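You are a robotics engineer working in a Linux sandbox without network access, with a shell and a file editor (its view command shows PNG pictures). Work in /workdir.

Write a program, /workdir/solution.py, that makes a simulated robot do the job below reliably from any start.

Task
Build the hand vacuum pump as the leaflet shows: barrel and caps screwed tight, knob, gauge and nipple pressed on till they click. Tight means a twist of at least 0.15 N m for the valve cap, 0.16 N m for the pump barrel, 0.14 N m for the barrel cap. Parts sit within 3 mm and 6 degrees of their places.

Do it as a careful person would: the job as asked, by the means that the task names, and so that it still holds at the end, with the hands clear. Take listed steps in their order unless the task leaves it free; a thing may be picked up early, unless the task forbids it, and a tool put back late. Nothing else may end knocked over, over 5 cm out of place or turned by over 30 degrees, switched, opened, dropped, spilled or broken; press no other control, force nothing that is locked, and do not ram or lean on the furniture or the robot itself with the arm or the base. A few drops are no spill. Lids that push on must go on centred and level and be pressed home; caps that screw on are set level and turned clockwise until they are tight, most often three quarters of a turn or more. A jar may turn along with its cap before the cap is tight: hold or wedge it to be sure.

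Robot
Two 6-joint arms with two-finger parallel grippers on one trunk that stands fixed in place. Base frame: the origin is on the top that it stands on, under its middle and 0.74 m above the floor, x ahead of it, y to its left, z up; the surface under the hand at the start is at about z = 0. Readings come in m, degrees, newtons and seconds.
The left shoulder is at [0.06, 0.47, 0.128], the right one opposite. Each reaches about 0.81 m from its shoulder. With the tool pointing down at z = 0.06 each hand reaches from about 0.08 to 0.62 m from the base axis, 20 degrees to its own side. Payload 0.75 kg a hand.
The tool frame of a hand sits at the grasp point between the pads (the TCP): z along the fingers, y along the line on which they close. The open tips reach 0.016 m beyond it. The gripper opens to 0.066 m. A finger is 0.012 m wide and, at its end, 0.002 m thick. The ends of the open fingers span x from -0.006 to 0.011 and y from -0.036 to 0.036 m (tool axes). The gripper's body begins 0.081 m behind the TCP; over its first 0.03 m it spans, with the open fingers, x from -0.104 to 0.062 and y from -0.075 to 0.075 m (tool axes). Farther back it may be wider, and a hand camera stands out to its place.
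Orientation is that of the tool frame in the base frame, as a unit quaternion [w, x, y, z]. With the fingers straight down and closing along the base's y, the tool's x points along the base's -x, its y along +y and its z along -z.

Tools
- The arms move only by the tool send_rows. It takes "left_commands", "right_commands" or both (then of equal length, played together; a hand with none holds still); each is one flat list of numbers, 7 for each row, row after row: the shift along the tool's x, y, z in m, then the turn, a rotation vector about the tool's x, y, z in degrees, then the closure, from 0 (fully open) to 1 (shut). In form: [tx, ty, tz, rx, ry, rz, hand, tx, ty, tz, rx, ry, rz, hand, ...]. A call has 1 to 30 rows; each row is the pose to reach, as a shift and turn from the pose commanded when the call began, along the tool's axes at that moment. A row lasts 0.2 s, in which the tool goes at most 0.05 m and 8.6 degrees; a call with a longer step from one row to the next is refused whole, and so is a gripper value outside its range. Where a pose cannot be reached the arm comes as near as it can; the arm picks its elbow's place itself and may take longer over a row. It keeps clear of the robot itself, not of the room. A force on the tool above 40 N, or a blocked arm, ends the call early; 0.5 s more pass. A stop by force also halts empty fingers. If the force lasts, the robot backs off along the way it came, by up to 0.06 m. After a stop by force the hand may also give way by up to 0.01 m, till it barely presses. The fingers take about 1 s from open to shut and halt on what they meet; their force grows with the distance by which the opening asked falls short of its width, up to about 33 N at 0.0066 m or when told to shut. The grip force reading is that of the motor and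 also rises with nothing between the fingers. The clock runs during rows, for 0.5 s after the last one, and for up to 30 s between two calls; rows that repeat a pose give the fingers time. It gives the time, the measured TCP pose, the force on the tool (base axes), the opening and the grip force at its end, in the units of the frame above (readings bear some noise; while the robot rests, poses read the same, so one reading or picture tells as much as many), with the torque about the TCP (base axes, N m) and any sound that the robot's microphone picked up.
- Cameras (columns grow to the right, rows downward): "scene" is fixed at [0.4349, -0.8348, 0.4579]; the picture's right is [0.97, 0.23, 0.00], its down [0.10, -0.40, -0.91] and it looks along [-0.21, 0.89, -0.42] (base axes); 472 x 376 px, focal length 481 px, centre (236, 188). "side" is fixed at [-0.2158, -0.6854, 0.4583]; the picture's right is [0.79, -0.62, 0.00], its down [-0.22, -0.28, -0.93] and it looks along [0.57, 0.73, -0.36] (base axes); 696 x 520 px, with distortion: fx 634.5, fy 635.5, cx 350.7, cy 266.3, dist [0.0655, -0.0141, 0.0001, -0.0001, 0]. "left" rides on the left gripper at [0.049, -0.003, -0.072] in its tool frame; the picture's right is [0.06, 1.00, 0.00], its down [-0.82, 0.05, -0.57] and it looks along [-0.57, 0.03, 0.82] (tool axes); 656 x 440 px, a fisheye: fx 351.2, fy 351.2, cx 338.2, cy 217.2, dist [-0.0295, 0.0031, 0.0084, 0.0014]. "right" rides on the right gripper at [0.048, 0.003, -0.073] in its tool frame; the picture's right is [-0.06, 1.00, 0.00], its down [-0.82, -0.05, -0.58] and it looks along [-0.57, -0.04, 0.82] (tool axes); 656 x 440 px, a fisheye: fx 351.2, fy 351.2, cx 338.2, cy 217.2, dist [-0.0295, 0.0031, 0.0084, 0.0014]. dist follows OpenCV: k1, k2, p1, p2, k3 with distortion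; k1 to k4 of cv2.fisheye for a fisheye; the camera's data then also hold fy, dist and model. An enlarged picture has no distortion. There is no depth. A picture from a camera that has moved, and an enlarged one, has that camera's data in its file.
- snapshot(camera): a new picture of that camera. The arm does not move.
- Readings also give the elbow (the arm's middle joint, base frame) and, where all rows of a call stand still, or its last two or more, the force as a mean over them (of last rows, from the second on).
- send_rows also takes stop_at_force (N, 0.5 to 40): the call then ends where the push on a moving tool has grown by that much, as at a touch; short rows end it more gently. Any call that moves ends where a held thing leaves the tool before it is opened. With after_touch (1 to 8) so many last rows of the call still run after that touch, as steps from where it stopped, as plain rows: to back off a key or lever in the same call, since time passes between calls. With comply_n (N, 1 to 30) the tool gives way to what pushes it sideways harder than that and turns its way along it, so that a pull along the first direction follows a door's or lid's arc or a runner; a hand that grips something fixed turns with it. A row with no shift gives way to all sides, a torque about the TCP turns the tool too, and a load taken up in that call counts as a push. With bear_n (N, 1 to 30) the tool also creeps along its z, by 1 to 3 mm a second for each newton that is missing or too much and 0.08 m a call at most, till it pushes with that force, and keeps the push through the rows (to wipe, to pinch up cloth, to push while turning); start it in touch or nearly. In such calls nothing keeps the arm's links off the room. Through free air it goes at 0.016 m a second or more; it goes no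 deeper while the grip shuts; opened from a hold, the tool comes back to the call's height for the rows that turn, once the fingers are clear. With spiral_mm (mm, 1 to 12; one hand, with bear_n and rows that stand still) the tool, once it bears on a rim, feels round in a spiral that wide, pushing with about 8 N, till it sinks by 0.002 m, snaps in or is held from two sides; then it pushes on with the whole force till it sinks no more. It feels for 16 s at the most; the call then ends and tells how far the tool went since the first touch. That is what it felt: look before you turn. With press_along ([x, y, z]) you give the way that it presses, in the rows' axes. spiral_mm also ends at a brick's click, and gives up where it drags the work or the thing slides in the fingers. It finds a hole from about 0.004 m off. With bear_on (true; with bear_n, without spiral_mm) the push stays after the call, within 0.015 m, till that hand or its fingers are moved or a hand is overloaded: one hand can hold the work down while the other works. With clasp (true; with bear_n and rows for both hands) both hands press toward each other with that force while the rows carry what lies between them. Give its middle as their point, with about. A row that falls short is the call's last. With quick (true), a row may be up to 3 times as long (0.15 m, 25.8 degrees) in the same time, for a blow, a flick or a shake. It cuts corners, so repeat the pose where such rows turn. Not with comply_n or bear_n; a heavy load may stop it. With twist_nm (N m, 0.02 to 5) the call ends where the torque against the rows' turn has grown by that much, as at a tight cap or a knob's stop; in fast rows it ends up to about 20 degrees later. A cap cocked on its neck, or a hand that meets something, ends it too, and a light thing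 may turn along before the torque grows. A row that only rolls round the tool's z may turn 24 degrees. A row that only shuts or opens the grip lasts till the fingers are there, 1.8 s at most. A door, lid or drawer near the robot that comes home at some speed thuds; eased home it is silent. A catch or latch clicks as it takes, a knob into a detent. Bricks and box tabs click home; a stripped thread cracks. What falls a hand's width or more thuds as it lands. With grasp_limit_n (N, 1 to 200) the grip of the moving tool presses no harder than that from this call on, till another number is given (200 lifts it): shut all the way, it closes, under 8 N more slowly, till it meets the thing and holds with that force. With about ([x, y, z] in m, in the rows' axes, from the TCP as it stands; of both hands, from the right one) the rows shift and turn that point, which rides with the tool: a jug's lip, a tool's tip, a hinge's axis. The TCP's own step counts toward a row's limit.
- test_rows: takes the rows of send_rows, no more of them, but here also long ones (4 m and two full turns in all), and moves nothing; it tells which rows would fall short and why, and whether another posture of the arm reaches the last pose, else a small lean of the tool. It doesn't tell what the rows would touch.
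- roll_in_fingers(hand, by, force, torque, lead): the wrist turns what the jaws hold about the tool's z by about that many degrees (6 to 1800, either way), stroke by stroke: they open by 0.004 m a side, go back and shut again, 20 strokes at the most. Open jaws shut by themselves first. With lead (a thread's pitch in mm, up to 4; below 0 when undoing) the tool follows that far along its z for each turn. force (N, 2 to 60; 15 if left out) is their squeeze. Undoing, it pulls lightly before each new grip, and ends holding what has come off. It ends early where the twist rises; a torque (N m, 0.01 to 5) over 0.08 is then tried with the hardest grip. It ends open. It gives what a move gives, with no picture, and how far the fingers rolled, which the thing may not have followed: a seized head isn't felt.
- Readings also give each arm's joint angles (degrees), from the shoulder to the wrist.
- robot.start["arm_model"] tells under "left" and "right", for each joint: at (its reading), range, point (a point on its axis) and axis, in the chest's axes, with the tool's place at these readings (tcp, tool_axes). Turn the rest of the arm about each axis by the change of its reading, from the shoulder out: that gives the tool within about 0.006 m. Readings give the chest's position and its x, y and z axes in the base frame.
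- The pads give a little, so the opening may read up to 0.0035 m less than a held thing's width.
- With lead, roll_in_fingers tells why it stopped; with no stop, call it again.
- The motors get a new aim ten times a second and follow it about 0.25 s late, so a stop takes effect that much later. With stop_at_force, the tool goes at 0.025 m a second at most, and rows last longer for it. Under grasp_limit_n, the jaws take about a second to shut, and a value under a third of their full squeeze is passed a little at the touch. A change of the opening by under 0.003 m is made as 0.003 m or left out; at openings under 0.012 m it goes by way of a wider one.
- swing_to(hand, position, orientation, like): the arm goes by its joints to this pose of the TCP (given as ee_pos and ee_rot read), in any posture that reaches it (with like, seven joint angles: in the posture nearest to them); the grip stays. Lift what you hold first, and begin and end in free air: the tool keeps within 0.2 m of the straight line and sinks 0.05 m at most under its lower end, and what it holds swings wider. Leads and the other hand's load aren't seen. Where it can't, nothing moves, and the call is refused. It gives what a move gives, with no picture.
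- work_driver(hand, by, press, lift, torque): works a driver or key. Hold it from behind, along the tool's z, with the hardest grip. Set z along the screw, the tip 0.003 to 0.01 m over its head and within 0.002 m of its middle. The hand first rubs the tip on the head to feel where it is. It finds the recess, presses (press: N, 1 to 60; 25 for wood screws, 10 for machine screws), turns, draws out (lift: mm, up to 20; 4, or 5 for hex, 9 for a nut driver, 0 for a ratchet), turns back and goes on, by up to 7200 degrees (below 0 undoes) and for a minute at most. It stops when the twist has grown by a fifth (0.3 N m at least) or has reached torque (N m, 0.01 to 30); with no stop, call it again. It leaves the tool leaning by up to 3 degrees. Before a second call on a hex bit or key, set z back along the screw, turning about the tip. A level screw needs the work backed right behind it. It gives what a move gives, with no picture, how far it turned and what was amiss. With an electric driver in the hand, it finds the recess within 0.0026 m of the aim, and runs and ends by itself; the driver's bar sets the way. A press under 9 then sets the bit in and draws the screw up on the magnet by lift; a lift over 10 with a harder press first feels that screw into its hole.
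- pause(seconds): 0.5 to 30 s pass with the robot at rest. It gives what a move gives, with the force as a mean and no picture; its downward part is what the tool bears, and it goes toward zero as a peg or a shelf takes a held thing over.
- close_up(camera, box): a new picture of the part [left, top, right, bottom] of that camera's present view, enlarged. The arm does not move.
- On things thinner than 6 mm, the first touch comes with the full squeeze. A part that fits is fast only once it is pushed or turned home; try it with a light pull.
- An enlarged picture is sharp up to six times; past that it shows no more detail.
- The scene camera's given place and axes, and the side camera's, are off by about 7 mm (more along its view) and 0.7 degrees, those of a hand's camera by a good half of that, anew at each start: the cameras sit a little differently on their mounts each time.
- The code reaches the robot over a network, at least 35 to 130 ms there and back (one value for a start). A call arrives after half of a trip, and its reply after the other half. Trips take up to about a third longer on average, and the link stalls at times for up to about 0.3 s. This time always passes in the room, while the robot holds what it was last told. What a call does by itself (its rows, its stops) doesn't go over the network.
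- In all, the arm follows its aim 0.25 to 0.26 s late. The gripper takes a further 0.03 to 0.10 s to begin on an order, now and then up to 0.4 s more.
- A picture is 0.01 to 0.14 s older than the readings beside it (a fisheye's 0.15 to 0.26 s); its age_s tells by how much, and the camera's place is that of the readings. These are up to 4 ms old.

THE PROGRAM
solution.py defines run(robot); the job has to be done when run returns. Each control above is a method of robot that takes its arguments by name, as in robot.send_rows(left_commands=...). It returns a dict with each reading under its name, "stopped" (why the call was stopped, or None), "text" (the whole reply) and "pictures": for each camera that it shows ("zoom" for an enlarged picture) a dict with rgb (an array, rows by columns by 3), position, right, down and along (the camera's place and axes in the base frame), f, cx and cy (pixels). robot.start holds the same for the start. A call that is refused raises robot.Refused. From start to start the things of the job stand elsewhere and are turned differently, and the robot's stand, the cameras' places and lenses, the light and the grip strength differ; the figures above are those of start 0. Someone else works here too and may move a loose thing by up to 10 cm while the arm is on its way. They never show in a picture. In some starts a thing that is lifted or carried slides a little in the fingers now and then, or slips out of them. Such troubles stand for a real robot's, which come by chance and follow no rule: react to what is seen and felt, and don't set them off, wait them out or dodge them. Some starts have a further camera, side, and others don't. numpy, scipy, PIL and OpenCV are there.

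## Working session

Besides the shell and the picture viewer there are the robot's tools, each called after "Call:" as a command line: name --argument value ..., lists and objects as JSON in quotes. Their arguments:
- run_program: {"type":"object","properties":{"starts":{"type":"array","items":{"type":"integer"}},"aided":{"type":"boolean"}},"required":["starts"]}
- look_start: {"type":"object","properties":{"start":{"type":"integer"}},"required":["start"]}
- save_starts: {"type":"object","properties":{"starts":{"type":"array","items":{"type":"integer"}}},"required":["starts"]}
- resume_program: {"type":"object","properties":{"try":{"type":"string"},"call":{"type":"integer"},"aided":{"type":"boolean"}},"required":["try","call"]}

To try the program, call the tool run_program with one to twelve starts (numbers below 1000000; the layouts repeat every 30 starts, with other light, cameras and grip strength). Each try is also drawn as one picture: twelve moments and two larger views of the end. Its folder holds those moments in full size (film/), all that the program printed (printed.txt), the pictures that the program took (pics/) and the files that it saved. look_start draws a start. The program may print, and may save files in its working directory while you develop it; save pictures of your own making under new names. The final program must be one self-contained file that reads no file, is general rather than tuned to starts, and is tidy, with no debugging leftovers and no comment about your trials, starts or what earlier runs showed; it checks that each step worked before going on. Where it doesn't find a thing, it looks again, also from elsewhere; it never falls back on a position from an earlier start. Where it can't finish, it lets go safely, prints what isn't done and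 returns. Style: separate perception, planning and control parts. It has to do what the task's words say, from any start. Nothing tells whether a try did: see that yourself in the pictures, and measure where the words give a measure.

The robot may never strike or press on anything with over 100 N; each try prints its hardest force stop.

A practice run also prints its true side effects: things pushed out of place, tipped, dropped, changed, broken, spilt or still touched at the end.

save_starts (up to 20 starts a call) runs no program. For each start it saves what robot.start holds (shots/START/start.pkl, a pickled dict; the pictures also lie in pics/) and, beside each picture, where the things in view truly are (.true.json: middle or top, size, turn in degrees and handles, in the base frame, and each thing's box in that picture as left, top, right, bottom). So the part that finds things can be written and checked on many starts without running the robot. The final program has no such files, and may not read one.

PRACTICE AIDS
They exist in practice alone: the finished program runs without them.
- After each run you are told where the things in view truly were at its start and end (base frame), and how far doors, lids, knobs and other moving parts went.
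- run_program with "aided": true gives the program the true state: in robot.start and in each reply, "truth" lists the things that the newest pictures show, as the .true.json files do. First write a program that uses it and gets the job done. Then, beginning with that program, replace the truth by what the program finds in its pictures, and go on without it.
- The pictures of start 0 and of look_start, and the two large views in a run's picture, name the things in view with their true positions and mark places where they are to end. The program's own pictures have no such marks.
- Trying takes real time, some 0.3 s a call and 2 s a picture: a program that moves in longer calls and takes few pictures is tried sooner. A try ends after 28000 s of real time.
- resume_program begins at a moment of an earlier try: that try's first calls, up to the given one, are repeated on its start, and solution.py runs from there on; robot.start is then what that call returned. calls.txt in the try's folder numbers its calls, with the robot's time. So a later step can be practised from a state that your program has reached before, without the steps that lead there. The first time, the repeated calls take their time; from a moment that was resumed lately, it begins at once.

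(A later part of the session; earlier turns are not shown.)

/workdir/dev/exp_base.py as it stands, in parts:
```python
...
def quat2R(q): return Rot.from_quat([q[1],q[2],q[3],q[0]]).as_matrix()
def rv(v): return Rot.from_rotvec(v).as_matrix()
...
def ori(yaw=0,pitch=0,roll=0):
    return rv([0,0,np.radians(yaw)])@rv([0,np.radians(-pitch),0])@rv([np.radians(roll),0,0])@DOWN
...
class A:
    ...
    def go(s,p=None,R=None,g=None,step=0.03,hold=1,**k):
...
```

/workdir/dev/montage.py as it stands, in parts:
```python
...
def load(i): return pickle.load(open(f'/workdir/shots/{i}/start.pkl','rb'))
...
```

```bash
cd /workdir; cat > dev/e2.py <<'E'
def zoom(r,cam,p,u,v,h):
    try: return r.close_up(camera=cam,box=[int(max(0,u-h)),int(max(0,v-h)),int(min(655,u+h)),int(min(439,v+h))])
    except r.Refused as e: print(e)
def px(p,P):
    d=np.array(P)-p['position']; x,y,z=d@p['right'],d@p['down'],d@p['along']
    rr=np.hypot(x,y); th=np.arctan2(rr,z); s=th*(1-0.0295*th*th)/rr
    return p['cx']+p['f']*x*s,p['cy']+p['f']*y*s,p['f']/np.linalg.norm(d)
def main(r):
    a=A(r,'right'); l=A(r,'left')
    F=np.array([0.344,-0.006,0])
    def look(arm,p,o,pts,tag):
        r.tag=tag
        arm.go(p,ori(*o),hold=2); pic=r.snapshot(camera=arm.s)['pictures'][arm.s]
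        for P,rad in pts:
            u,v,k=px(pic,P); zoom(r,arm.s,pic,u,v,rad*k)
    Rf=rv([0,0,np.radians(-7)])
    f=lambda x,y,z:F+Rf@[x,y,z]
    a.go([0.3,-0.05,0.2],ori(0))
    look(a,F+[0,0.02,0.12],(90,0,0),[(f(0,0,0.02),0.11)],'top')
    look(a,F+[0,-0.1,0.075],(90,40,0),[(f(0,0.02,0.025),0.03),(f(-0.039,-0.036,0.025),0.03),(f(0.039,-0.036,0.025),0.03)],'side')
    a.go(F+[0,-0.1,0.18])
    a.go([0.30,-0.20,0.2],ori(0))
    # repeatability
    r.tag='rep'
    a.go([0.27,-0.05,0.15],ori(90))
    P=F+[0,-0.0,0.075]
    for mode in range(3):
      for i in range(5):
        if mode==0: a.go(P+[0,0,0.02],hold=0); r.tag='rep0'; a.go(P,hold=1)
        if mode==1: a.go(P+[-0.006,0.004,0.02],hold=0); a.go(P+[0,0,0.02],hold=0); r.tag='rep1'; a.go(P,step=0.004,hold=1)
        if mode==2: a.go(P+[0.006,-0.004,0.02],hold=0); a.go(P+[0,0,0.02],hold=0); r.tag='rep2'; a.go(P,step=0.004,hold=1)
        r.snapshot(camera='right'); r.tag=None
    a.go([0.27,-0.1,0.2]); a.go([0.3,-0.25,0.2],ori(0))
    r.tag='views'
    for p,o in [((-0.05,0.03,0.2),(0,0,0)),((-0.05,0.03,0.12),(0,0,0)),((-0.03,0.04,0.12),(-45,0,0)),((0,0.04,0.12),(-90,0,0)),((0,0.04,0.08),(-90,0,0)),((0,0.03,0.08),(-90,25,0)),((-0.03,0.04,0.1),(-135,0,0)),((-0.05,0.03,0.1),(0,0,0)),((-0.05,0.03,0.1),(60,0,0)),((-0.12,0.03,0.1),(0,0,0)),((-0.16,0.1,0.1),(-30,0,0))]:
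        l.go(F+p,ori(*o),hold=2); r.snapshot(camera='left')
E
cat dev/exp_base.py dev/e2.py > solution.py
```

```text
(no output)
```

Call:
run_program --starts '[10]'

```text
start 10: the program ran to its end; ended at 91 s after 91 calls; force stops 0; side effects: none; picture: runs/006_start10/film.png
truly, at the start (base frame, m): pump foot middle [0.344, -0.006, 0.018], turned -7.0 degrees; air filter middle [0.267, 0.214, 0.017], turned -91.0 degrees; inlet valve middle [0.355, 0.213, 0.017], turned -91.0 degrees; outlet valve middle [0.443, 0.212, 0.017], turned -91.0 degrees; piston spring middle [0.27, -0.182, 0.025], turned -90.0 degrees; piston middle [0.446, -0.182, 0.041], turned -90.0 degrees; valve cap middle [0.326, 0.462, 0.015], turned -173.0 degrees; valve cap middle [0.356, 0.309, 0.019], turned -91.0 degrees; pump barrel middle [0.446, -0.278, 0.049], turned -90.0 degrees; barrel cap middle [0.358, -0.278, 0.014], turned -90.0 degrees; pump knob middle [0.358, -0.182, 0.021], turned -90.0 degrees; vacuum gauge middle [0.27, -0.278, 0.019], turned -90.0 degrees; hose nipple middle [0.444, 0.308, 0.021], turned -91.0 degrees; pump barrel tray middle [0.37, -0.23, 0.006], turned -90.0 degrees; pump valve tray middle [0.368, 0.261, 0.006], turned -91.0 degrees; hand pump leaflet middle [0.627, 0.31, 0.133], turned -90.0 degrees
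truly, at the end (base frame, m): pump foot middle [0.344, -0.006, 0.018], turned -7.0 degrees; air filter middle [0.267, 0.214, 0.017], turned -91.0 degrees; inlet valve middle [0.355, 0.213, 0.017], turned -91.0 degrees; outlet valve middle [0.443, 0.212, 0.017], turned -91.0 degrees; piston spring middle [0.27, -0.182, 0.025], turned -90.0 degrees; piston middle [0.446, -0.182, 0.041], turned -90.0 degrees; valve cap middle [0.326, 0.462, 0.015], turned -173.0 degrees; valve cap middle [0.356, 0.309, 0.019], turned -91.0 degrees; pump barrel middle [0.446, -0.278, 0.049], turned -90.0 degrees; barrel cap middle [0.358, -0.278, 0.014], turned -90.0 degrees; pump knob middle [0.358, -0.182, 0.021], turned -90.0 degrees; vacuum gauge middle [0.27, -0.278, 0.019], turned -90.0 degrees; hose nipple middle [0.444, 0.308, 0.021], turned -91.0 degrees; pump barrel tray middle [0.37, -0.23, 0.006], turned -90.0 degrees; pump valve tray middle [0.368, 0.261, 0.006], turned -91.0 degrees; dishcloth middle [0.322, -0.571, 0.018], its own corners [[0.313, -0.483, 0.003], [0.255, -0.606, 0.001], [0.365, -0.666, 0.001], [0.408, -0.457, 0.001]], 29% lying open
```

```bash
cd /workdir; python3 -c "
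import cv2,glob,numpy as np,pickle
np.set_printoptions(precision=1,suppress=True)
fs=sorted(glob.glob('runs/006_start10/pics/*zoom*.png')); print(fs,[cv2.imread(f).shape for f in fs])
ims=[cv2.imread(f)[::-1,::-1] for f in fs]
a=ims[0]
b=np.vstack([cv2.resize(i,(328,328),interpolation=cv2.INTER_AREA) for i in ims[2:4]])
a=cv2.copyMakeBorder(a,0,656-a.shape[0],0,0,0)
cv2.imwrite('dev/img/a.png',np.hstack([a,cv2.resize(ims[1],(656,656)),b]))
L=pickle.load(open('runs/006_start10/log.pkl','rb'))
for n,k,r,t in L:
    if t and t.startswith('rep') and len(t)==4 and n=='send_rows': print(t,(np.array(r['right_ee_pos'])-r['cmd'][1])*1000,r['right_joint angles'])
"
```

```text
['runs/006_start10/pics/004_zoom.png', 'runs/006_start10/pics/008_zoom.png', 'runs/006_start10/pics/009_zoom.png', 'runs/006_start10/pics/010_zoom.png'] [(656, 656, 3), (656, 656, 3), (656, 656, 3), (656, 656, 3)]
rep0 [1.3 3.2 7.7] [58.6, 42.2, 0.0, 53.2, -0.1, 83.8, -31.5]
rep0 [0.1 1.  3. ] [58.6, 42.2, 0.0, 54.1, -0.1, 83.5, -31.6]
rep0 [0.3 1.8 5.2] [58.6, 42.2, 0.0, 53.6, -0.1, 83.7, -31.6]
rep0 [-0.5 -0.2  0.7] [58.6, 42.2, 0.0, 54.6, -0.1, 83.2, -31.6]
rep0 [0.3 1.  2.4] [58.6, 42.2, 0.0, 54.2, -0.1, 83.2, -31.6]
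rep1 [-2.2  2.5  3.2] [58.9, 42.2, 0.0, 54.1, -0.1, 83.4, -31.4]
rep1 [-1.5  2.1  3.2] [58.8, 42.2, 0.0, 54.1, -0.1, 83.4, -31.5]
rep1 [-1.6  3.1  4.3] [58.9, 42.2, 0.0, 53.8, -0.1, 83.5, -31.4]
rep1 [-1.4  4.2  6.5] [58.9, 42.2, 0.0, 53.4, -0.1, 83.7, -31.4]
rep1 [-1.8  3.3  3.6] [58.9, 42.2, 0.0, 54.0, -0.1, 83.3, -31.4]
rep2 [ 2.9 -0.4  4.2] [58.3, 42.1, 0.0, 53.9, -0.1, 83.6, -31.8]
rep2 [3.1 0.  4.4] [58.3, 42.1, 0.0, 53.9, -0.1, 83.5, -31.9]
rep2 [4.3 0.5 6.6] [58.2, 42.1, 0.0, 53.4, -0.1, 83.7, -31.9]
rep2 [ 3.5 -0.3  4.5] [58.2, 42.1, 0.0, 53.8, -0.1, 83.5, -31.9]
rep2 [ 2.3 -1.4  0.7] [58.3, 42.1, 0.0, 54.6, -0.1, 83.1, -31.8]
```

View /workdir/dev/img/a.png

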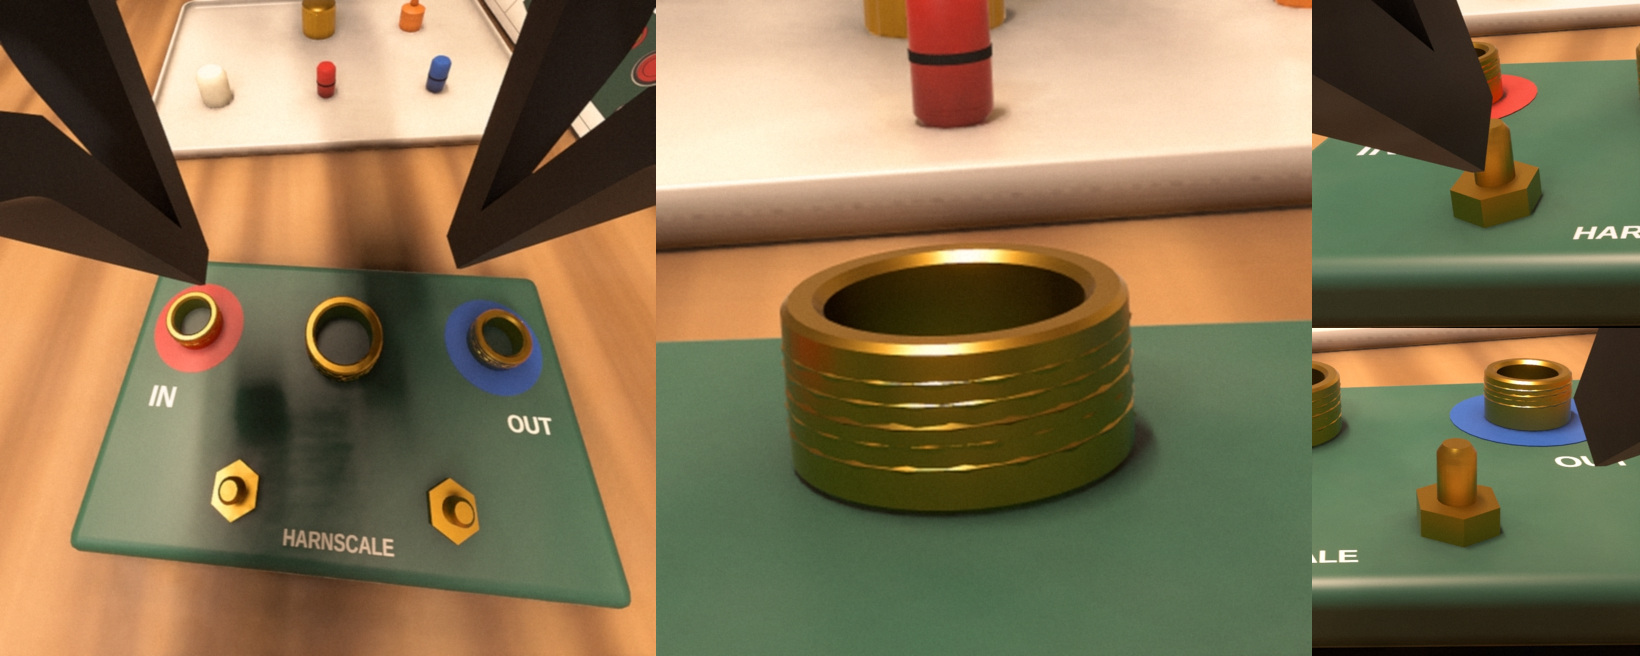

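```bash
cd /workdir; cat > dev/a3.py <<'E'
import sys; sys.path.insert(0,'dev')
from exp_base import *; from kin import *
L=pickle.load(open('runs/006_start10/log.pkl','rb'))
np.set_printoptions(precision=2,suppress=True,linewidth=200,floatmode='fixed',sign=' ')
K=Kin(L[0][2],'right')
qp=None
for i,(n,k,r,tag) in enumerate(L):
    if 'cmd' in r and 13<i<46:
        s,p,R=r['cmd']
        qm=np.radians(r['right_joint angles'])[J6]
        pm,Rm=np.array(r['right_ee_pos']),quat2R(r['right_ee_rot'])
        qc=K.ik(p,R,qm); qq=K.ik(pm,Rm,qm); J=K.fk(qm)[2]
        if qp is not None: print(i,r['time_s'],'dq',np.degrees(qq-qp),'c-m',np.degrees(qc-qq),r['right_force'])
        qp=qq
print(L[20][2]['text'][-300:])
E
python3 dev/a3.py
```

```text
16 18.1 dq [ 0.02  0.03 -1.70 -0.04  2.98  0.10] c-m [-0.12 -0.35 -0.07  0.14  0.03 -0.04] [-8.4, -12.2, -3.3]
17 19.0 dq [-0.05  0.08  2.41  0.09 -3.09 -0.13] c-m [-0.07  0.06  0.47  0.05 -0.31  0.09] [4.1, 7.5, 3.4]
19 19.9 dq [-0.01 -0.17 -1.87  0.02  3.10  0.07] c-m [-0.06 -0.26 -0.61  0.03  0.03  0.02] [-4.7, -7.5, -3.9]
20 20.8 dq [ 0.06  0.00  1.75 -0.10 -3.15 -0.00] c-m [-0.12  0.22  0.59  0.14 -0.26  0.03] [3.6, 5.2, 3.7]
22 21.6 dq [-0.01  0.09 -2.03 -0.04  3.24 -0.01] c-m [-0.11 -0.35 -0.33  0.17 -0.06  0.04] [-6.0, -8.2, -3.8]
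23 22.6 dq [-0.03 -0.09  2.88  0.03 -3.63  0.06] c-m [-0.08  0.22 -0.27  0.14  0.13 -0.02] [4.6, 8.9, 2.6]
25 23.4 dq [-0.05  0.09 -2.18  0.16  3.23 -0.15] c-m [-0.03 -0.36 -1.04 -0.02  0.34  0.13] [-3.7, -6.0, -5.1]
26 24.3 dq [ 0.03 -0.09  1.86 -0.13 -3.26  0.13] c-m [-0.07  0.22  0.05  0.11  0.17  0.00] [2.8, 6.5, 4.1]
28 25.1 dq [ 0.26  0.13 -2.82  0.05  3.86  0.33] c-m [ 0.43 -0.30 -0.24  0.06 -0.18  0.43] [-4.9, -9.5, -4.3]
29 25.9 dq [ 0.05 -0.12  0.04 -0.06 -0.15 -0.11] c-m [-0.37 -0.28 -0.11  0.11 -0.11 -0.22] [-0.5, 0.7, -0.9]
30 27.8 dq [ 0.00 -0.04  2.68  0.00 -3.59 -0.15] c-m [-0.37  0.25  0.16  0.11  0.04 -0.06] [3.4, 6.9, 2.9]
32 28.6 dq [ 0.13  0.14 -2.69  0.03  3.61  0.44] c-m [ 0.25 -0.28 -0.28  0.08 -0.05  0.25] [-5.3, -10.6, -3.4]
33 29.4 dq [-0.01 -0.16  0.17 -0.03 -0.13 -0.17] c-m [-0.49 -0.22 -0.28  0.11 -0.01 -0.34] [1.7, 5.7, -0.1]
34 31.4 dq [-0.20  0.02  2.51  0.00 -3.48 -0.20] c-m [-0.29  0.25  0.17  0.11  0.03 -0.14] [2.5, 5.9, 3.6]
36 32.2 dq [ 0.08  0.10 -2.14  0.05  3.21  0.23] c-m [ 0.39 -0.25 -0.81  0.06  0.34  0.39] [-4.9, -9.0, -3.4]
37 32.9 dq [ 0.08 -0.03  0.04 -0.11  0.02 -0.24] c-m [-0.44 -0.31 -0.68  0.17  0.24 -0.13] [-3.3, -3.4, -2.9]
38 34.9 dq [-0.13  0.09  1.59  0.17 -2.91 -0.14] c-m [-0.31  0.08  0.67 -0.00 -0.28  0.01] [2.4, 6.0, 3.7]
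40 35.7 dq [ 0.12 -0.04 -2.08 -0.06  3.31  0.44] c-m [ 0.33 -0.27 -0.37  0.06 -0.08  0.33] [-5.2, -9.2, -4.4]
41 36.4 dq [ 0.05 -0.12 -0.01 -0.06 -0.09 -0.27] c-m [-0.48 -0.24 -0.19  0.11 -0.07 -0.16] [-5.2, -7.8, -3.3]
42 38.4 dq [-0.09  0.07  1.84  0.03 -3.21 -0.09] c-m [-0.38  0.18  0.92  0.08 -0.29 -0.07] [1.6, 3.9, 4.8]
44 39.3 dq [ 0.12  0.01 -1.25  0.05  2.88  0.44] c-m [ 0.25 -0.22 -0.96  0.03  0.35  0.25] [-5.1, -9.1, -3.6]
45 40.0 dq [-0.02 -0.04  0.03 -0.00  0.01 -0.34] c-m [-0.49 -0.28 -0.81  0.03  0.26 -0.17] [-3.6, -5.4, -3.6]
idth: 0.066
right_grasp_force: 0.1
right_joint angles: [58.6, 42.2, 0.0, 53.6, -0.1, 83.7, -31.6]
right_elbow: [0.188, -0.2599, 0.31]
right joints allow a turn about the tool's z of: [200.0, -140.0]
chest position: [0.0001, 0.0, 0.1278]
chest axes: [[1.0, 0.0, 0.0], [0.0, 1.0, 0.0], [0.0, 0.0, 1.0]]
```

```bash
cd /workdir; cat > dev/e3.py <<'E'
def main(r):
    a=A(r,'right')
    a.go([0.3,-0.05,0.2],ori(0))
    P=np.array([0.22,-0.03,0.08])
    a.go(P,ori(45))
    r.tag='centre'
    a.go(P+[0,0,0.003],hold=0)
    r.tag='zero'
    for i in range(12): a.go(hold=0)
    r.tag='pause'
    for i in range(5): r.pause(seconds=1); r.log[-1][2]['cmd']=('right',a.p,a.R)
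    r.tag='zero10'
    for i in range(8): a.go(hold=10)
    r.tag='ramp'
    for i in range(16): a.go(a.p-[0,0,0.002],hold=0)
    r.tag='updown'
    for i in range(10): a.go(a.p+[0,0,0.02*(-1)**i],step=0.005,hold=5)
    r.tag='updown_f'
    for i in range(10): a.go(a.p+[0,0,0.02*(-1)**i],step=0.005,hold=0,stop_at_force=35)
E
cat dev/exp_base.py dev/e3.py > solution.py
cat > dev/a3.py <<'E'
import sys,glob; sys.path.insert(0,'dev')
from exp_base import *; from kin import *
L=pickle.load(open(sorted(glob.glob('runs/*/log.pkl'))[-1],'rb'))
np.set_printoptions(precision=2,suppress=True,linewidth=200,floatmode='fixed',sign=' ')
K=Kin(L[0][2],'right')
qp=None
for i,(n,k,r,tag) in enumerate(L):
    if 'cmd' in r:
        s,p,R=r['cmd']
        qm=np.radians(r['right_joint angles'])[J6]
        pm,Rm=np.array(r['right_ee_pos']),quat2R(r['right_ee_rot'])
        qc=K.ik(p,R,qm); qq=K.ik(pm,Rm,qm); J=K.fk(qm)[2]
        if qp is not None: print(tag,r['time_s'],np.round((pm-p)*1000,1).tolist(),'c-m',np.degrees(qc-qq)[[0,1,2,4]],r['right_force'])
        qp=qq
E
```

```text
(no output)
```

Call:
run_program --starts '[10]'

```text
start 10: the program ran to its end; ended at 96 s after 64 calls; force stops 0; side effects: none; picture: runs/007_start10/film.png
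truly, at the start (base frame, m): pump foot middle [0.344, -0.006, 0.018], turned -7.0 degrees; air filter middle [0.267, 0.214, 0.017], turned -91.0 degrees; inlet valve middle [0.355, 0.213, 0.017], turned -91.0 degrees; outlet valve middle [0.443, 0.212, 0.017], turned -91.0 degrees; piston spring middle [0.27, -0.182, 0.025], turned -90.0 degrees; piston middle [0.446, -0.182, 0.041], turned -90.0 degrees; valve cap middle [0.326, 0.462, 0.015], turned -173.0 degrees; valve cap middle [0.356, 0.309, 0.019], turned -91.0 degrees; pump barrel middle [0.446, -0.278, 0.049], turned -90.0 degrees; barrel cap middle [0.358, -0.278, 0.014], turned -90.0 degrees; pump knob middle [0.358, -0.182, 0.021], turned -90.0 degrees; vacuum gauge middle [0.27, -0.278, 0.019], turned -90.0 degrees; hose nipple middle [0.444, 0.308, 0.021], turned -91.0 degrees; pump barrel tray middle [0.37, -0.23, 0.006], turned -90.0 degrees; pump valve tray middle [0.368, 0.261, 0.006], turned -91.0 degrees; hand pump leaflet middle [0.627, 0.31, 0.133], turned -90.0 degrees
truly, at the end (base frame, m): pump foot middle [0.344, -0.006, 0.018], turned -7.0 degrees; air filter middle [0.267, 0.214, 0.017], turned -91.0 degrees; inlet valve middle [0.355, 0.213, 0.017], turned -91.0 degrees; outlet valve middle [0.443, 0.212, 0.017], turned -91.0 degrees; piston spring middle [0.27, -0.182, 0.025], turned -90.0 degrees; piston middle [0.446, -0.182, 0.041], turned -90.0 degrees; valve cap middle [0.326, 0.462, 0.015], turned -173.0 degrees; valve cap middle [0.356, 0.309, 0.019], turned -91.0 degrees; pump barrel middle [0.446, -0.278, 0.049], turned -90.0 degrees; barrel cap middle [0.358, -0.278, 0.014], turned -90.0 degrees; pump knob middle [0.358, -0.182, 0.021], turned -90.0 degrees; vacuum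 gauge middle [0.27, -0.278, 0.019], turned -90.0 degrees; hose nipple middle [0.444, 0.308, 0.021], turned -91.0 degrees; pump barrel tray middle [0.37, -0.23, 0.006], turned -90.0 degrees; pump valve tray middle [0.368, 0.261, 0.006], turned -91.0 degrees; hand pump leaflet middle [0.627, 0.31, 0.133], turned -90.0 degrees
```

```bash
cd /workdir; python3 dev/a3.py
```

```text
None 3.1 [4.8, 1.4, 7.0] c-m [ 0.37  0.54  0.51 -0.01] [0.2, 3.3, 3.8]
centre 3.9 [4.3, 0.6, 4.0] c-m [ 0.35  0.43  0.10  0.36] [0.1, -1.6, 2.5]
zero 4.6 [4.1, 0.3, 3.9] c-m [ 0.31  0.43  0.07  0.29] [0.3, -0.6, 0.6]
zero 5.4 [4.0, 0.3, 3.8] c-m [ 0.29  0.43  0.05  0.31] [0.4, -0.4, 1.4]
zero 6.1 [4.0, 0.2, 3.7] c-m [ 0.30  0.45  0.01  0.34] [0.2, -1.4, 1.1]
zero 6.9 [3.9, 0.2, 3.7] c-m [ 0.29  0.45 -0.00  0.35] [0.0, 0.0, 1.6]
zero 7.6 [3.8, 0.2, 3.6] c-m [ 0.28  0.45 -0.02  0.37] [-0.4, -0.7, 1.0]
zero 8.4 [3.8, 0.2, 3.5] c-m [ 0.28  0.45 -0.03  0.38] [0.6, -0.3, 1.4]
zero 9.1 [3.6, 0.2, 3.2] c-m [ 0.25  0.44 -0.09  0.44] [-0.1, -1.4, 0.5]
zero 9.9 [3.5, 0.2, 3.2] c-m [ 0.24  0.45 -0.10  0.44] [-0.5, -0.3, 1.0]
zero 10.6 [3.5, 0.2, 3.1] c-m [ 0.24  0.34  0.07  0.23] [0.4, -0.7, 1.0]
zero 11.4 [3.4, 0.2, 3.1] c-m [ 0.23  0.34  0.06  0.23] [-0.1, -0.9, 1.0]
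zero 12.1 [3.4, 0.2, 3.0] c-m [ 0.23  0.34  0.05  0.25] [0.3, -1.1, 0.0]
zero 13.0 [3.3, 0.2, 2.9] c-m [ 0.22  0.34  0.02  0.27] [-0.5, -1.1, 0.2]
pause 14.6 [3.2, 0.1, 2.8] c-m [ 0.21  0.36 -0.03  0.30] [0.9, 0.1, 0.6]
pause 16.1 [3.1, 0.1, 2.7] c-m [ 0.20  0.36 -0.05  0.32] [-0.5, -2.0, 0.9]
pause 17.7 [3.2, -0.1, 2.7] c-m [ 0.22  0.39 -0.09  0.34] [-0.4, -0.8, -0.1]
pause 19.2 [3.1, -0.1, 2.6] c-m [ 0.25  0.34 -0.03  0.25] [-0.7, -1.8, 1.1]
pause 20.8 [3.0, -0.1, 2.6] c-m [ 0.24  0.34 -0.04  0.26] [0.2, -1.1, 0.1]
zero10 23.5 [2.9, -0.2, 2.4] c-m [ 0.23  0.36 -0.10  0.30] [0.0, -1.7, 0.9]
zero10 26.3 [2.8, -0.2, 2.3] c-m [ 0.22  0.36 -0.12  0.32] [0.1, -1.5, 0.8]
zero10 29.0 [2.7, -0.2, 2.2] c-m [ 0.20  0.36 -0.15  0.34] [0.1, -0.4, 0.1]
zero10 31.8 [2.6, -0.1, 2.3] c-m [ 0.23  0.30 -0.03  0.21] [-1.0, -2.0, 0.1]
zero10 34.5 [2.5, -0.1, 2.2] c-m [ 0.21  0.30 -0.05  0.23] [0.2, -1.8, 0.6]
zero10 37.3 [2.4, -0.1, 2.1] c-m [ 0.17  0.25  0.02  0.13] [-0.1, -0.2, 0.1]
zero10 40.0 [2.3, -0.1, 2.0] c-m [ 0.16  0.25 -0.00  0.15] [-0.6, -1.0, 0.5]
zero10 42.8 [2.2, -0.1, 2.0] c-m [ 0.15  0.25 -0.02  0.16] [-0.4, -0.7, 0.5]
ramp 43.5 [2.4, 0.6, 3.8] c-m [ 0.10  0.38  0.13  0.12] [1.7, 3.4, 1.8]
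ramp 44.3 [2.5, 0.7, 4.5] c-m [ 0.14  0.46  0.15  0.11] [1.8, 4.7, 3.5]
ramp 45.0 [2.7, 1.1, 6.3] c-m [ 0.18  0.65  0.20  0.12] [0.9, 1.8, 3.1]
ramp 45.8 [2.5, 1.4, 7.0] c-m [ 0.11  0.71  0.24  0.09] [2.0, 1.6, 4.3]
ramp 46.5 [2.7, 1.7, 7.3] c-m [ 0.15  0.72  0.28  0.13] [1.3, 1.3, 3.5]
ramp 47.3 [2.6, 1.2, 6.6] c-m [ 0.13  0.72  0.14  0.18] [2.7, 1.4, 4.3]
ramp 48.0 [2.5, 1.4, 6.7] c-m [ 0.11  0.71  0.18  0.15] [0.3, 1.9, 4.1]
ramp 48.8 [2.4, 1.9, 6.6] c-m [ 0.11  0.68  0.21  0.24] [1.1, 1.9, 3.8]
ramp 49.5 [2.4, 1.8, 6.7] c-m [ 0.07  0.76  0.10  0.35] [0.4, 2.1, 3.0]
ramp 50.2 [2.3, 0.7, 6.1] c-m [ 0.11  0.82 -0.12  0.35] [1.8, 2.4, 3.2]
ramp 51.0 [2.1, 0.9, 6.0] c-m [ 0.08  0.79 -0.10  0.35] [1.0, 1.9, 3.5]
ramp 51.8 [2.1, 1.3, 7.0] c-m [ 0.10  0.85  0.01  0.27] [1.4, 2.1, 3.7]
ramp 52.5 [2.1, 1.4, 7.1] c-m [ 0.09  0.85  0.03  0.25] [0.4, 2.2, 4.0]
ramp 53.2 [1.7, 0.6, 7.5] c-m [ 0.08  1.04 -0.21  0.29] [0.4, 2.2, 4.0]
ramp 54.0 [2.2, 1.2, 7.5] c-m [ 0.08  0.96 -0.08  0.32] [1.8, 2.4, 4.1]
ramp 54.7 [1.7, 0.8, 7.5] c-m [ 0.04  1.07 -0.25  0.39] [0.6, 2.1, 3.6]
updown 57.3 [0.0, -4.3, -7.6] c-m [ 0.09 -0.35 -0.97  0.42] [-0.8, -2.7, -5.0]
updown 59.9 [1.8, 0.8, 6.4] c-m [ 0.08  0.93 -0.25  0.45] [0.8, 1.6, 3.3]
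updown 62.4 [0.1, -3.2, -7.4] c-m [ 0.06 -0.53 -0.63  0.26] [-0.4, -2.7, -4.9]
updown 65.0 [1.9, 1.9, 6.6] c-m [ 0.05  0.75  0.09  0.29] [1.1, 1.4, 4.3]
updown 67.5 [-0.2, -4.2, -9.1] c-m [ 0.04 -0.62 -0.83  0.30] [-0.5, -0.4, -5.5]
updown 70.0 [1.8, 1.3, 6.3] c-m [ 0.03  0.79 -0.03  0.29] [1.0, 2.3, 2.9]
updown 72.6 [-0.7, -5.5, -9.2] c-m [ 0.03 -0.37 -1.27  0.49] [0.2, -0.4, -5.6]
updown 75.2 [1.7, 1.6, 7.1] c-m [ 0.04  0.85  0.02  0.25] [-0.3, 0.9, 3.6]
updown 77.7 [-0.5, -5.2, -10.0] c-m [ 0.04 -0.49 -1.23  0.57] [-0.4, -0.5, -6.0]
updown 80.2 [1.7, 1.6, 7.0] c-m [ 0.04  0.85  0.01  0.27] [-0.4, 1.2, 2.6]
updown_f 81.8 [-0.2, -4.9, -9.9] c-m [ 0.07 -0.55 -1.10  0.51] [-0.1, -0.3, -6.7]
updown_f 83.3 [1.6, 1.2, 6.5] c-m [ 0.04  0.88 -0.15  0.40] [1.3, 3.0, 3.5]
updown_f 84.9 [-0.9, -5.6, -9.2] c-m [ 0.01 -0.34 -1.32  0.51] [-1.4, -0.1, -6.0]
updown_f 86.4 [1.7, 1.1, 6.9] c-m [ 0.02  0.97 -0.22  0.45] [0.5, 2.2, 4.3]
updown_f 88.0 [-0.6, -4.6, -9.8] c-m [ 0.01 -0.57 -1.05  0.48] [-1.1, -1.1, -5.8]
updown_f 89.5 [1.9, 1.3, 6.5] c-m [ 0.07  0.85 -0.09  0.37] [1.2, 1.9, 4.1]
updown_f 91.1 [-0.5, -4.9, -10.2] c-m [ 0.03 -0.56 -1.16  0.57] [-0.7, -0.8, -5.3]
updown_f 92.6 [1.8, 1.6, 6.7] c-m [ 0.01  0.87 -0.09  0.42] [1.5, 2.4, 3.7]
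updown_f 94.2 [-0.4, -4.1, -9.7] c-m [ 0.04 -0.51 -1.14  0.74] [0.7, 0.2, -5.9]
updown_f 95.7 [1.4, 1.5, 6.9] c-m [-0.02  0.82  0.03  0.19] [0.6, 2.8, 3.7]
```

```bash
cd /workdir; cat > dev/vis0.py <<'E'
import numpy as np, cv2, json, pickle, glob
from scipy.spatial.transform import Rotation as Rot
def rv(v): return Rot.from_rotvec(v).as_matrix()
def lg(R): return Rot.from_matrix(R).as_rotvec()
def pose(R=np.eye(3),p=(0,0,0)):
    T=np.eye(4); T[:3,:3]=R; T[:3,3]=p; return T
inv=np.linalg.inv
def ap(T,P): return P@T[:3,:3].T+T[:3,3]
def orth(R):
    U,_,V=np.linalg.svd(R); return U@V
def unit(v): return v/np.maximum(np.linalg.norm(v,axis=-1,keepdims=True),1e-12)
class View:
    def __init__(s,pic):
        s.rgb=pic['rgb'].astype(np.float32); s.h,s.w=s.rgb.shape[:2]
        s.T=pose(orth(np.array([pic['right'],pic['down'],pic['along']]).T),pic['position'])
        s.f=np.array([pic['f'],pic.get('fy',pic['f'])]); s.c=np.array([pic['cx'],pic['cy']])-0.5*HALF
        s.k=np.array(pic['dist']) if pic.get('model')=='fisheye' else None
    def project(s,P):
        if s.k is None: return P[...,:2]/np.maximum(P[...,2:],1e-4)*s.f+s.c
        r=np.maximum(np.hypot(P[...,0],P[...,1]),1e-9); t=np.minimum(np.arctan2(r,P[...,2]),1.4); t2=t*t
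        d=t*(1+t2*(s.k[0]+t2*(s.k[1]+t2*(s.k[2]+t2*s.k[3]))))
        return P[...,:2]*(d/r)[...,None]*s.f+s.c
    def rays(s,uv):
        m=(np.asarray(uv,float)-s.c)/s.f
        if s.k is None: return unit(np.concatenate([m,np.ones_like(m[...,:1])],-1))
        d=np.maximum(np.linalg.norm(m,axis=-1),1e-9); t=d.copy()
        for _ in range(8):
            t2=t*t; t=d/(1+t2*(s.k[0]+t2*(s.k[1]+t2*(s.k[2]+t2*s.k[3]))))
        return np.concatenate([m*(np.sin(t)/d)[...,None],np.cos(t)[...,None]],-1)
    def sample(s,uv,img=None):
        img=s.rgb if img is None else img
        sh=uv.shape[:-1]; m=uv.reshape(-1,sh[-1],2).astype(np.float32)
        o=cv2.remap(img,m,None,cv2.INTER_LINEAR,borderMode=cv2.BORDER_REPLICATE)
        return o.reshape(*sh,*img.shape[2:])
    def inside(s,uv,m=2): return (uv[...,0]>m)&(uv[...,1]>m)&(uv[...,0]<s.w-1-m)&(uv[...,1]<s.h-1-m)
HALF=1
def load_run(d):
    L=pickle.load(open(d+'/log.pkl','rb')); out=[]
    for i,(n,k,r,tag) in enumerate(L):
        for c,p in r['pictures'].items():
            f=f'{d}/pics/{i:03d}_{c}.png'
            im=cv2.imread(f)
            if im is None: continue
            out.append(dict(i=i,cam=c,tag=tag,pic=dict(p,rgb=im[:,:,::-1].copy()),reply=r,args=k))
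    return L,out
def ortho(v,Tco,xr,yr,z,res):
    X,Y=np.meshgrid(np.arange(xr[0],xr[1],res),np.arange(yr[1],yr[0],-res))
    uv=v.project(ap(Tco,np.stack([X,Y,X*0+z],-1)))
    return v.sample(uv)*v.inside(uv,0)[...,None]
E
cat > dev/b1.py <<'E'
import sys; sys.path.insert(0,'dev')
from vis0 import *
L,V=load_run('runs/006_start10')
print(L[3][2].keys())
z=[x for x in V if x['cam']=='zoom'][0]; v=View(z['pic'])
# plate corners, clicked in the flipped zoom
c=655-np.array([[69,549],[633,610],[535,280],[168,260]],float)
O=np.array([[-.097,-.058,.018],[.097,-.058,.018],[.097,.058,.018],[-.097,.058,.018]])
Km=np.array([[v.f[0],0,v.c[0]],[0,v.f[1],v.c[1]],[0,0,1]])
ok,r,t=cv2.solvePnP(O,c,Km,None,flags=cv2.SOLVEPNP_IPPE)
T=pose(rv(r.ravel()),t.ravel()); W=v.T@T; print(W[:3,3],np.degrees(lg(W[:3,:3])))
o=ortho(v,T,(-.11,.11),(-.07,.07),.018,.0002).astype(np.uint8)[:,:,::-1].copy()
for x in range(-100,101,10): cv2.line(o,(550+x*5,0),(550+x*5,700),(255,255,0) if x%50==0 else (120,120,120),1)
for y in range(-60,61,10): cv2.line(o,(0,350+y*5),(1100,350+y*5),(255,255,0) if y%50==0 else (120,120,120),1)
cv2.imwrite('dev/img/a.png',o)
E
python3 dev/b1.py
```

```text
dict_keys(['stopped', 'text', 'taken', 'pictures', 'real'])
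[ 0.35235469 -0.00943054 -0.00509429] [ 1.51366216 -5.91426243 -7.85510213][ WARN:0@0.584] global loadsave.cpp:275 findDecoder imread_('runs/006_start10/pics/006_right.png'): can't open/read file: check file path/integrity
[ WARN:0@0.584] global loadsave.cpp:275 findDecoder imread_('runs/006_start10/pics/007_zoom.png'): can't open/read file: check file path/integrity
[ WARN:0@0.617] global loadsave.cpp:275 findDecoder imread_('runs/006_start10/pics/015_right.png'): can't open/read file: check file path/integrity
[ WARN:0@0.652] global loadsave.cpp:275 findDecoder imread_('runs/006_start10/pics/027_right.png'): can't open/read file: check file path/integrity
[ WARN:0@0.663] global loadsave.cpp:275 findDecoder imread_('runs/006_start10/pics/035_right.png'): can't open/read file: check file path/integrity
[ WARN:0@0.663] global loadsave.cpp:275 findDecoder imread_('runs/006_start10/pics/039_right.png'): can't open/read file: check file path/integrity
[ WARN:0@0.663] global loadsave.cpp:275 findDecoder imread_('runs/006_start10/pics/043_right.png'): can't open/read file: check file path/integrity
[ WARN:0@0.663] global loadsave.cpp:275 findDecoder imread_('runs/006_start10/pics/047_right.png'): can't open/read file: check file path/integrity
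[ WARN:0@0.663] global loadsave.cpp:275 findDecoder imread_('runs/006_start10/pics/051_right.png'): can't open/read file: check file path/integrity
[ WARN:0@0.663] global loadsave.cpp:275 findDecoder imread_('runs/006_start10/pics/055_right.png'): can't open/read file: check file path/integrity
[ WARN:0@0.674] global loadsave.cpp:275 findDecoder imread_('runs/006_start10/pics/063_right.png'): can't open/read file: check file path/integrity
[ WARN:0@0.674] global loadsave.cpp:275 findDecoder imread_('runs/006_start10/pics/067_right.png'): can't open/read file: check file path/integrity
[ WARN:0@0.674] global loadsave.cpp:275 findDecoder imread_('runs/006_start10/pics/071_left.png'): can't open/read file: check file path/integrity
[ WARN:0@0.674] global loadsave.cpp:275 findDecoder imread_('runs/006_start10/pics/073_left.png'): can't open/read file: check file path/integrity
[ WARN:0@0.674] global loadsave.cpp:275 findDecoder imread_('runs/006_start10/pics/075_left.png'): can't open/read file: check file path/integrity
[ WARN:0@0.674] global loadsave.cpp:275 findDecoder imread_('runs/006_start10/pics/077_left.png'): can't open/read file: check file path/integrity
[ WARN:0@0.674] global loadsave.cpp:275 findDecoder imread_('runs/006_start10/pics/079_left.png'): can't open/read file: check file path/integrity
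[ WARN:0@0.674] global loadsave.cpp:275 findDecoder imread_('runs/006_start10/pics/081_left.png'): can't open/read file: check file path/integrity
[ WARN:0@0.696] global loadsave.cpp:275 findDecoder imread_('runs/006_start10/pics/087_left.png'): can't open/read file: check file path/integrity
[ WARN:0@0.696] global loadsave.cpp:275 findDecoder imread_('runs/006_start10/pics/089_left.png'): can't open/read file: check file path/integrity
[ WARN:0@0.696] global loadsave.cpp:275 findDecoder imread_('runs/006_start10/pics/091_left.png'): can't open/read file: check file path/integrity
```

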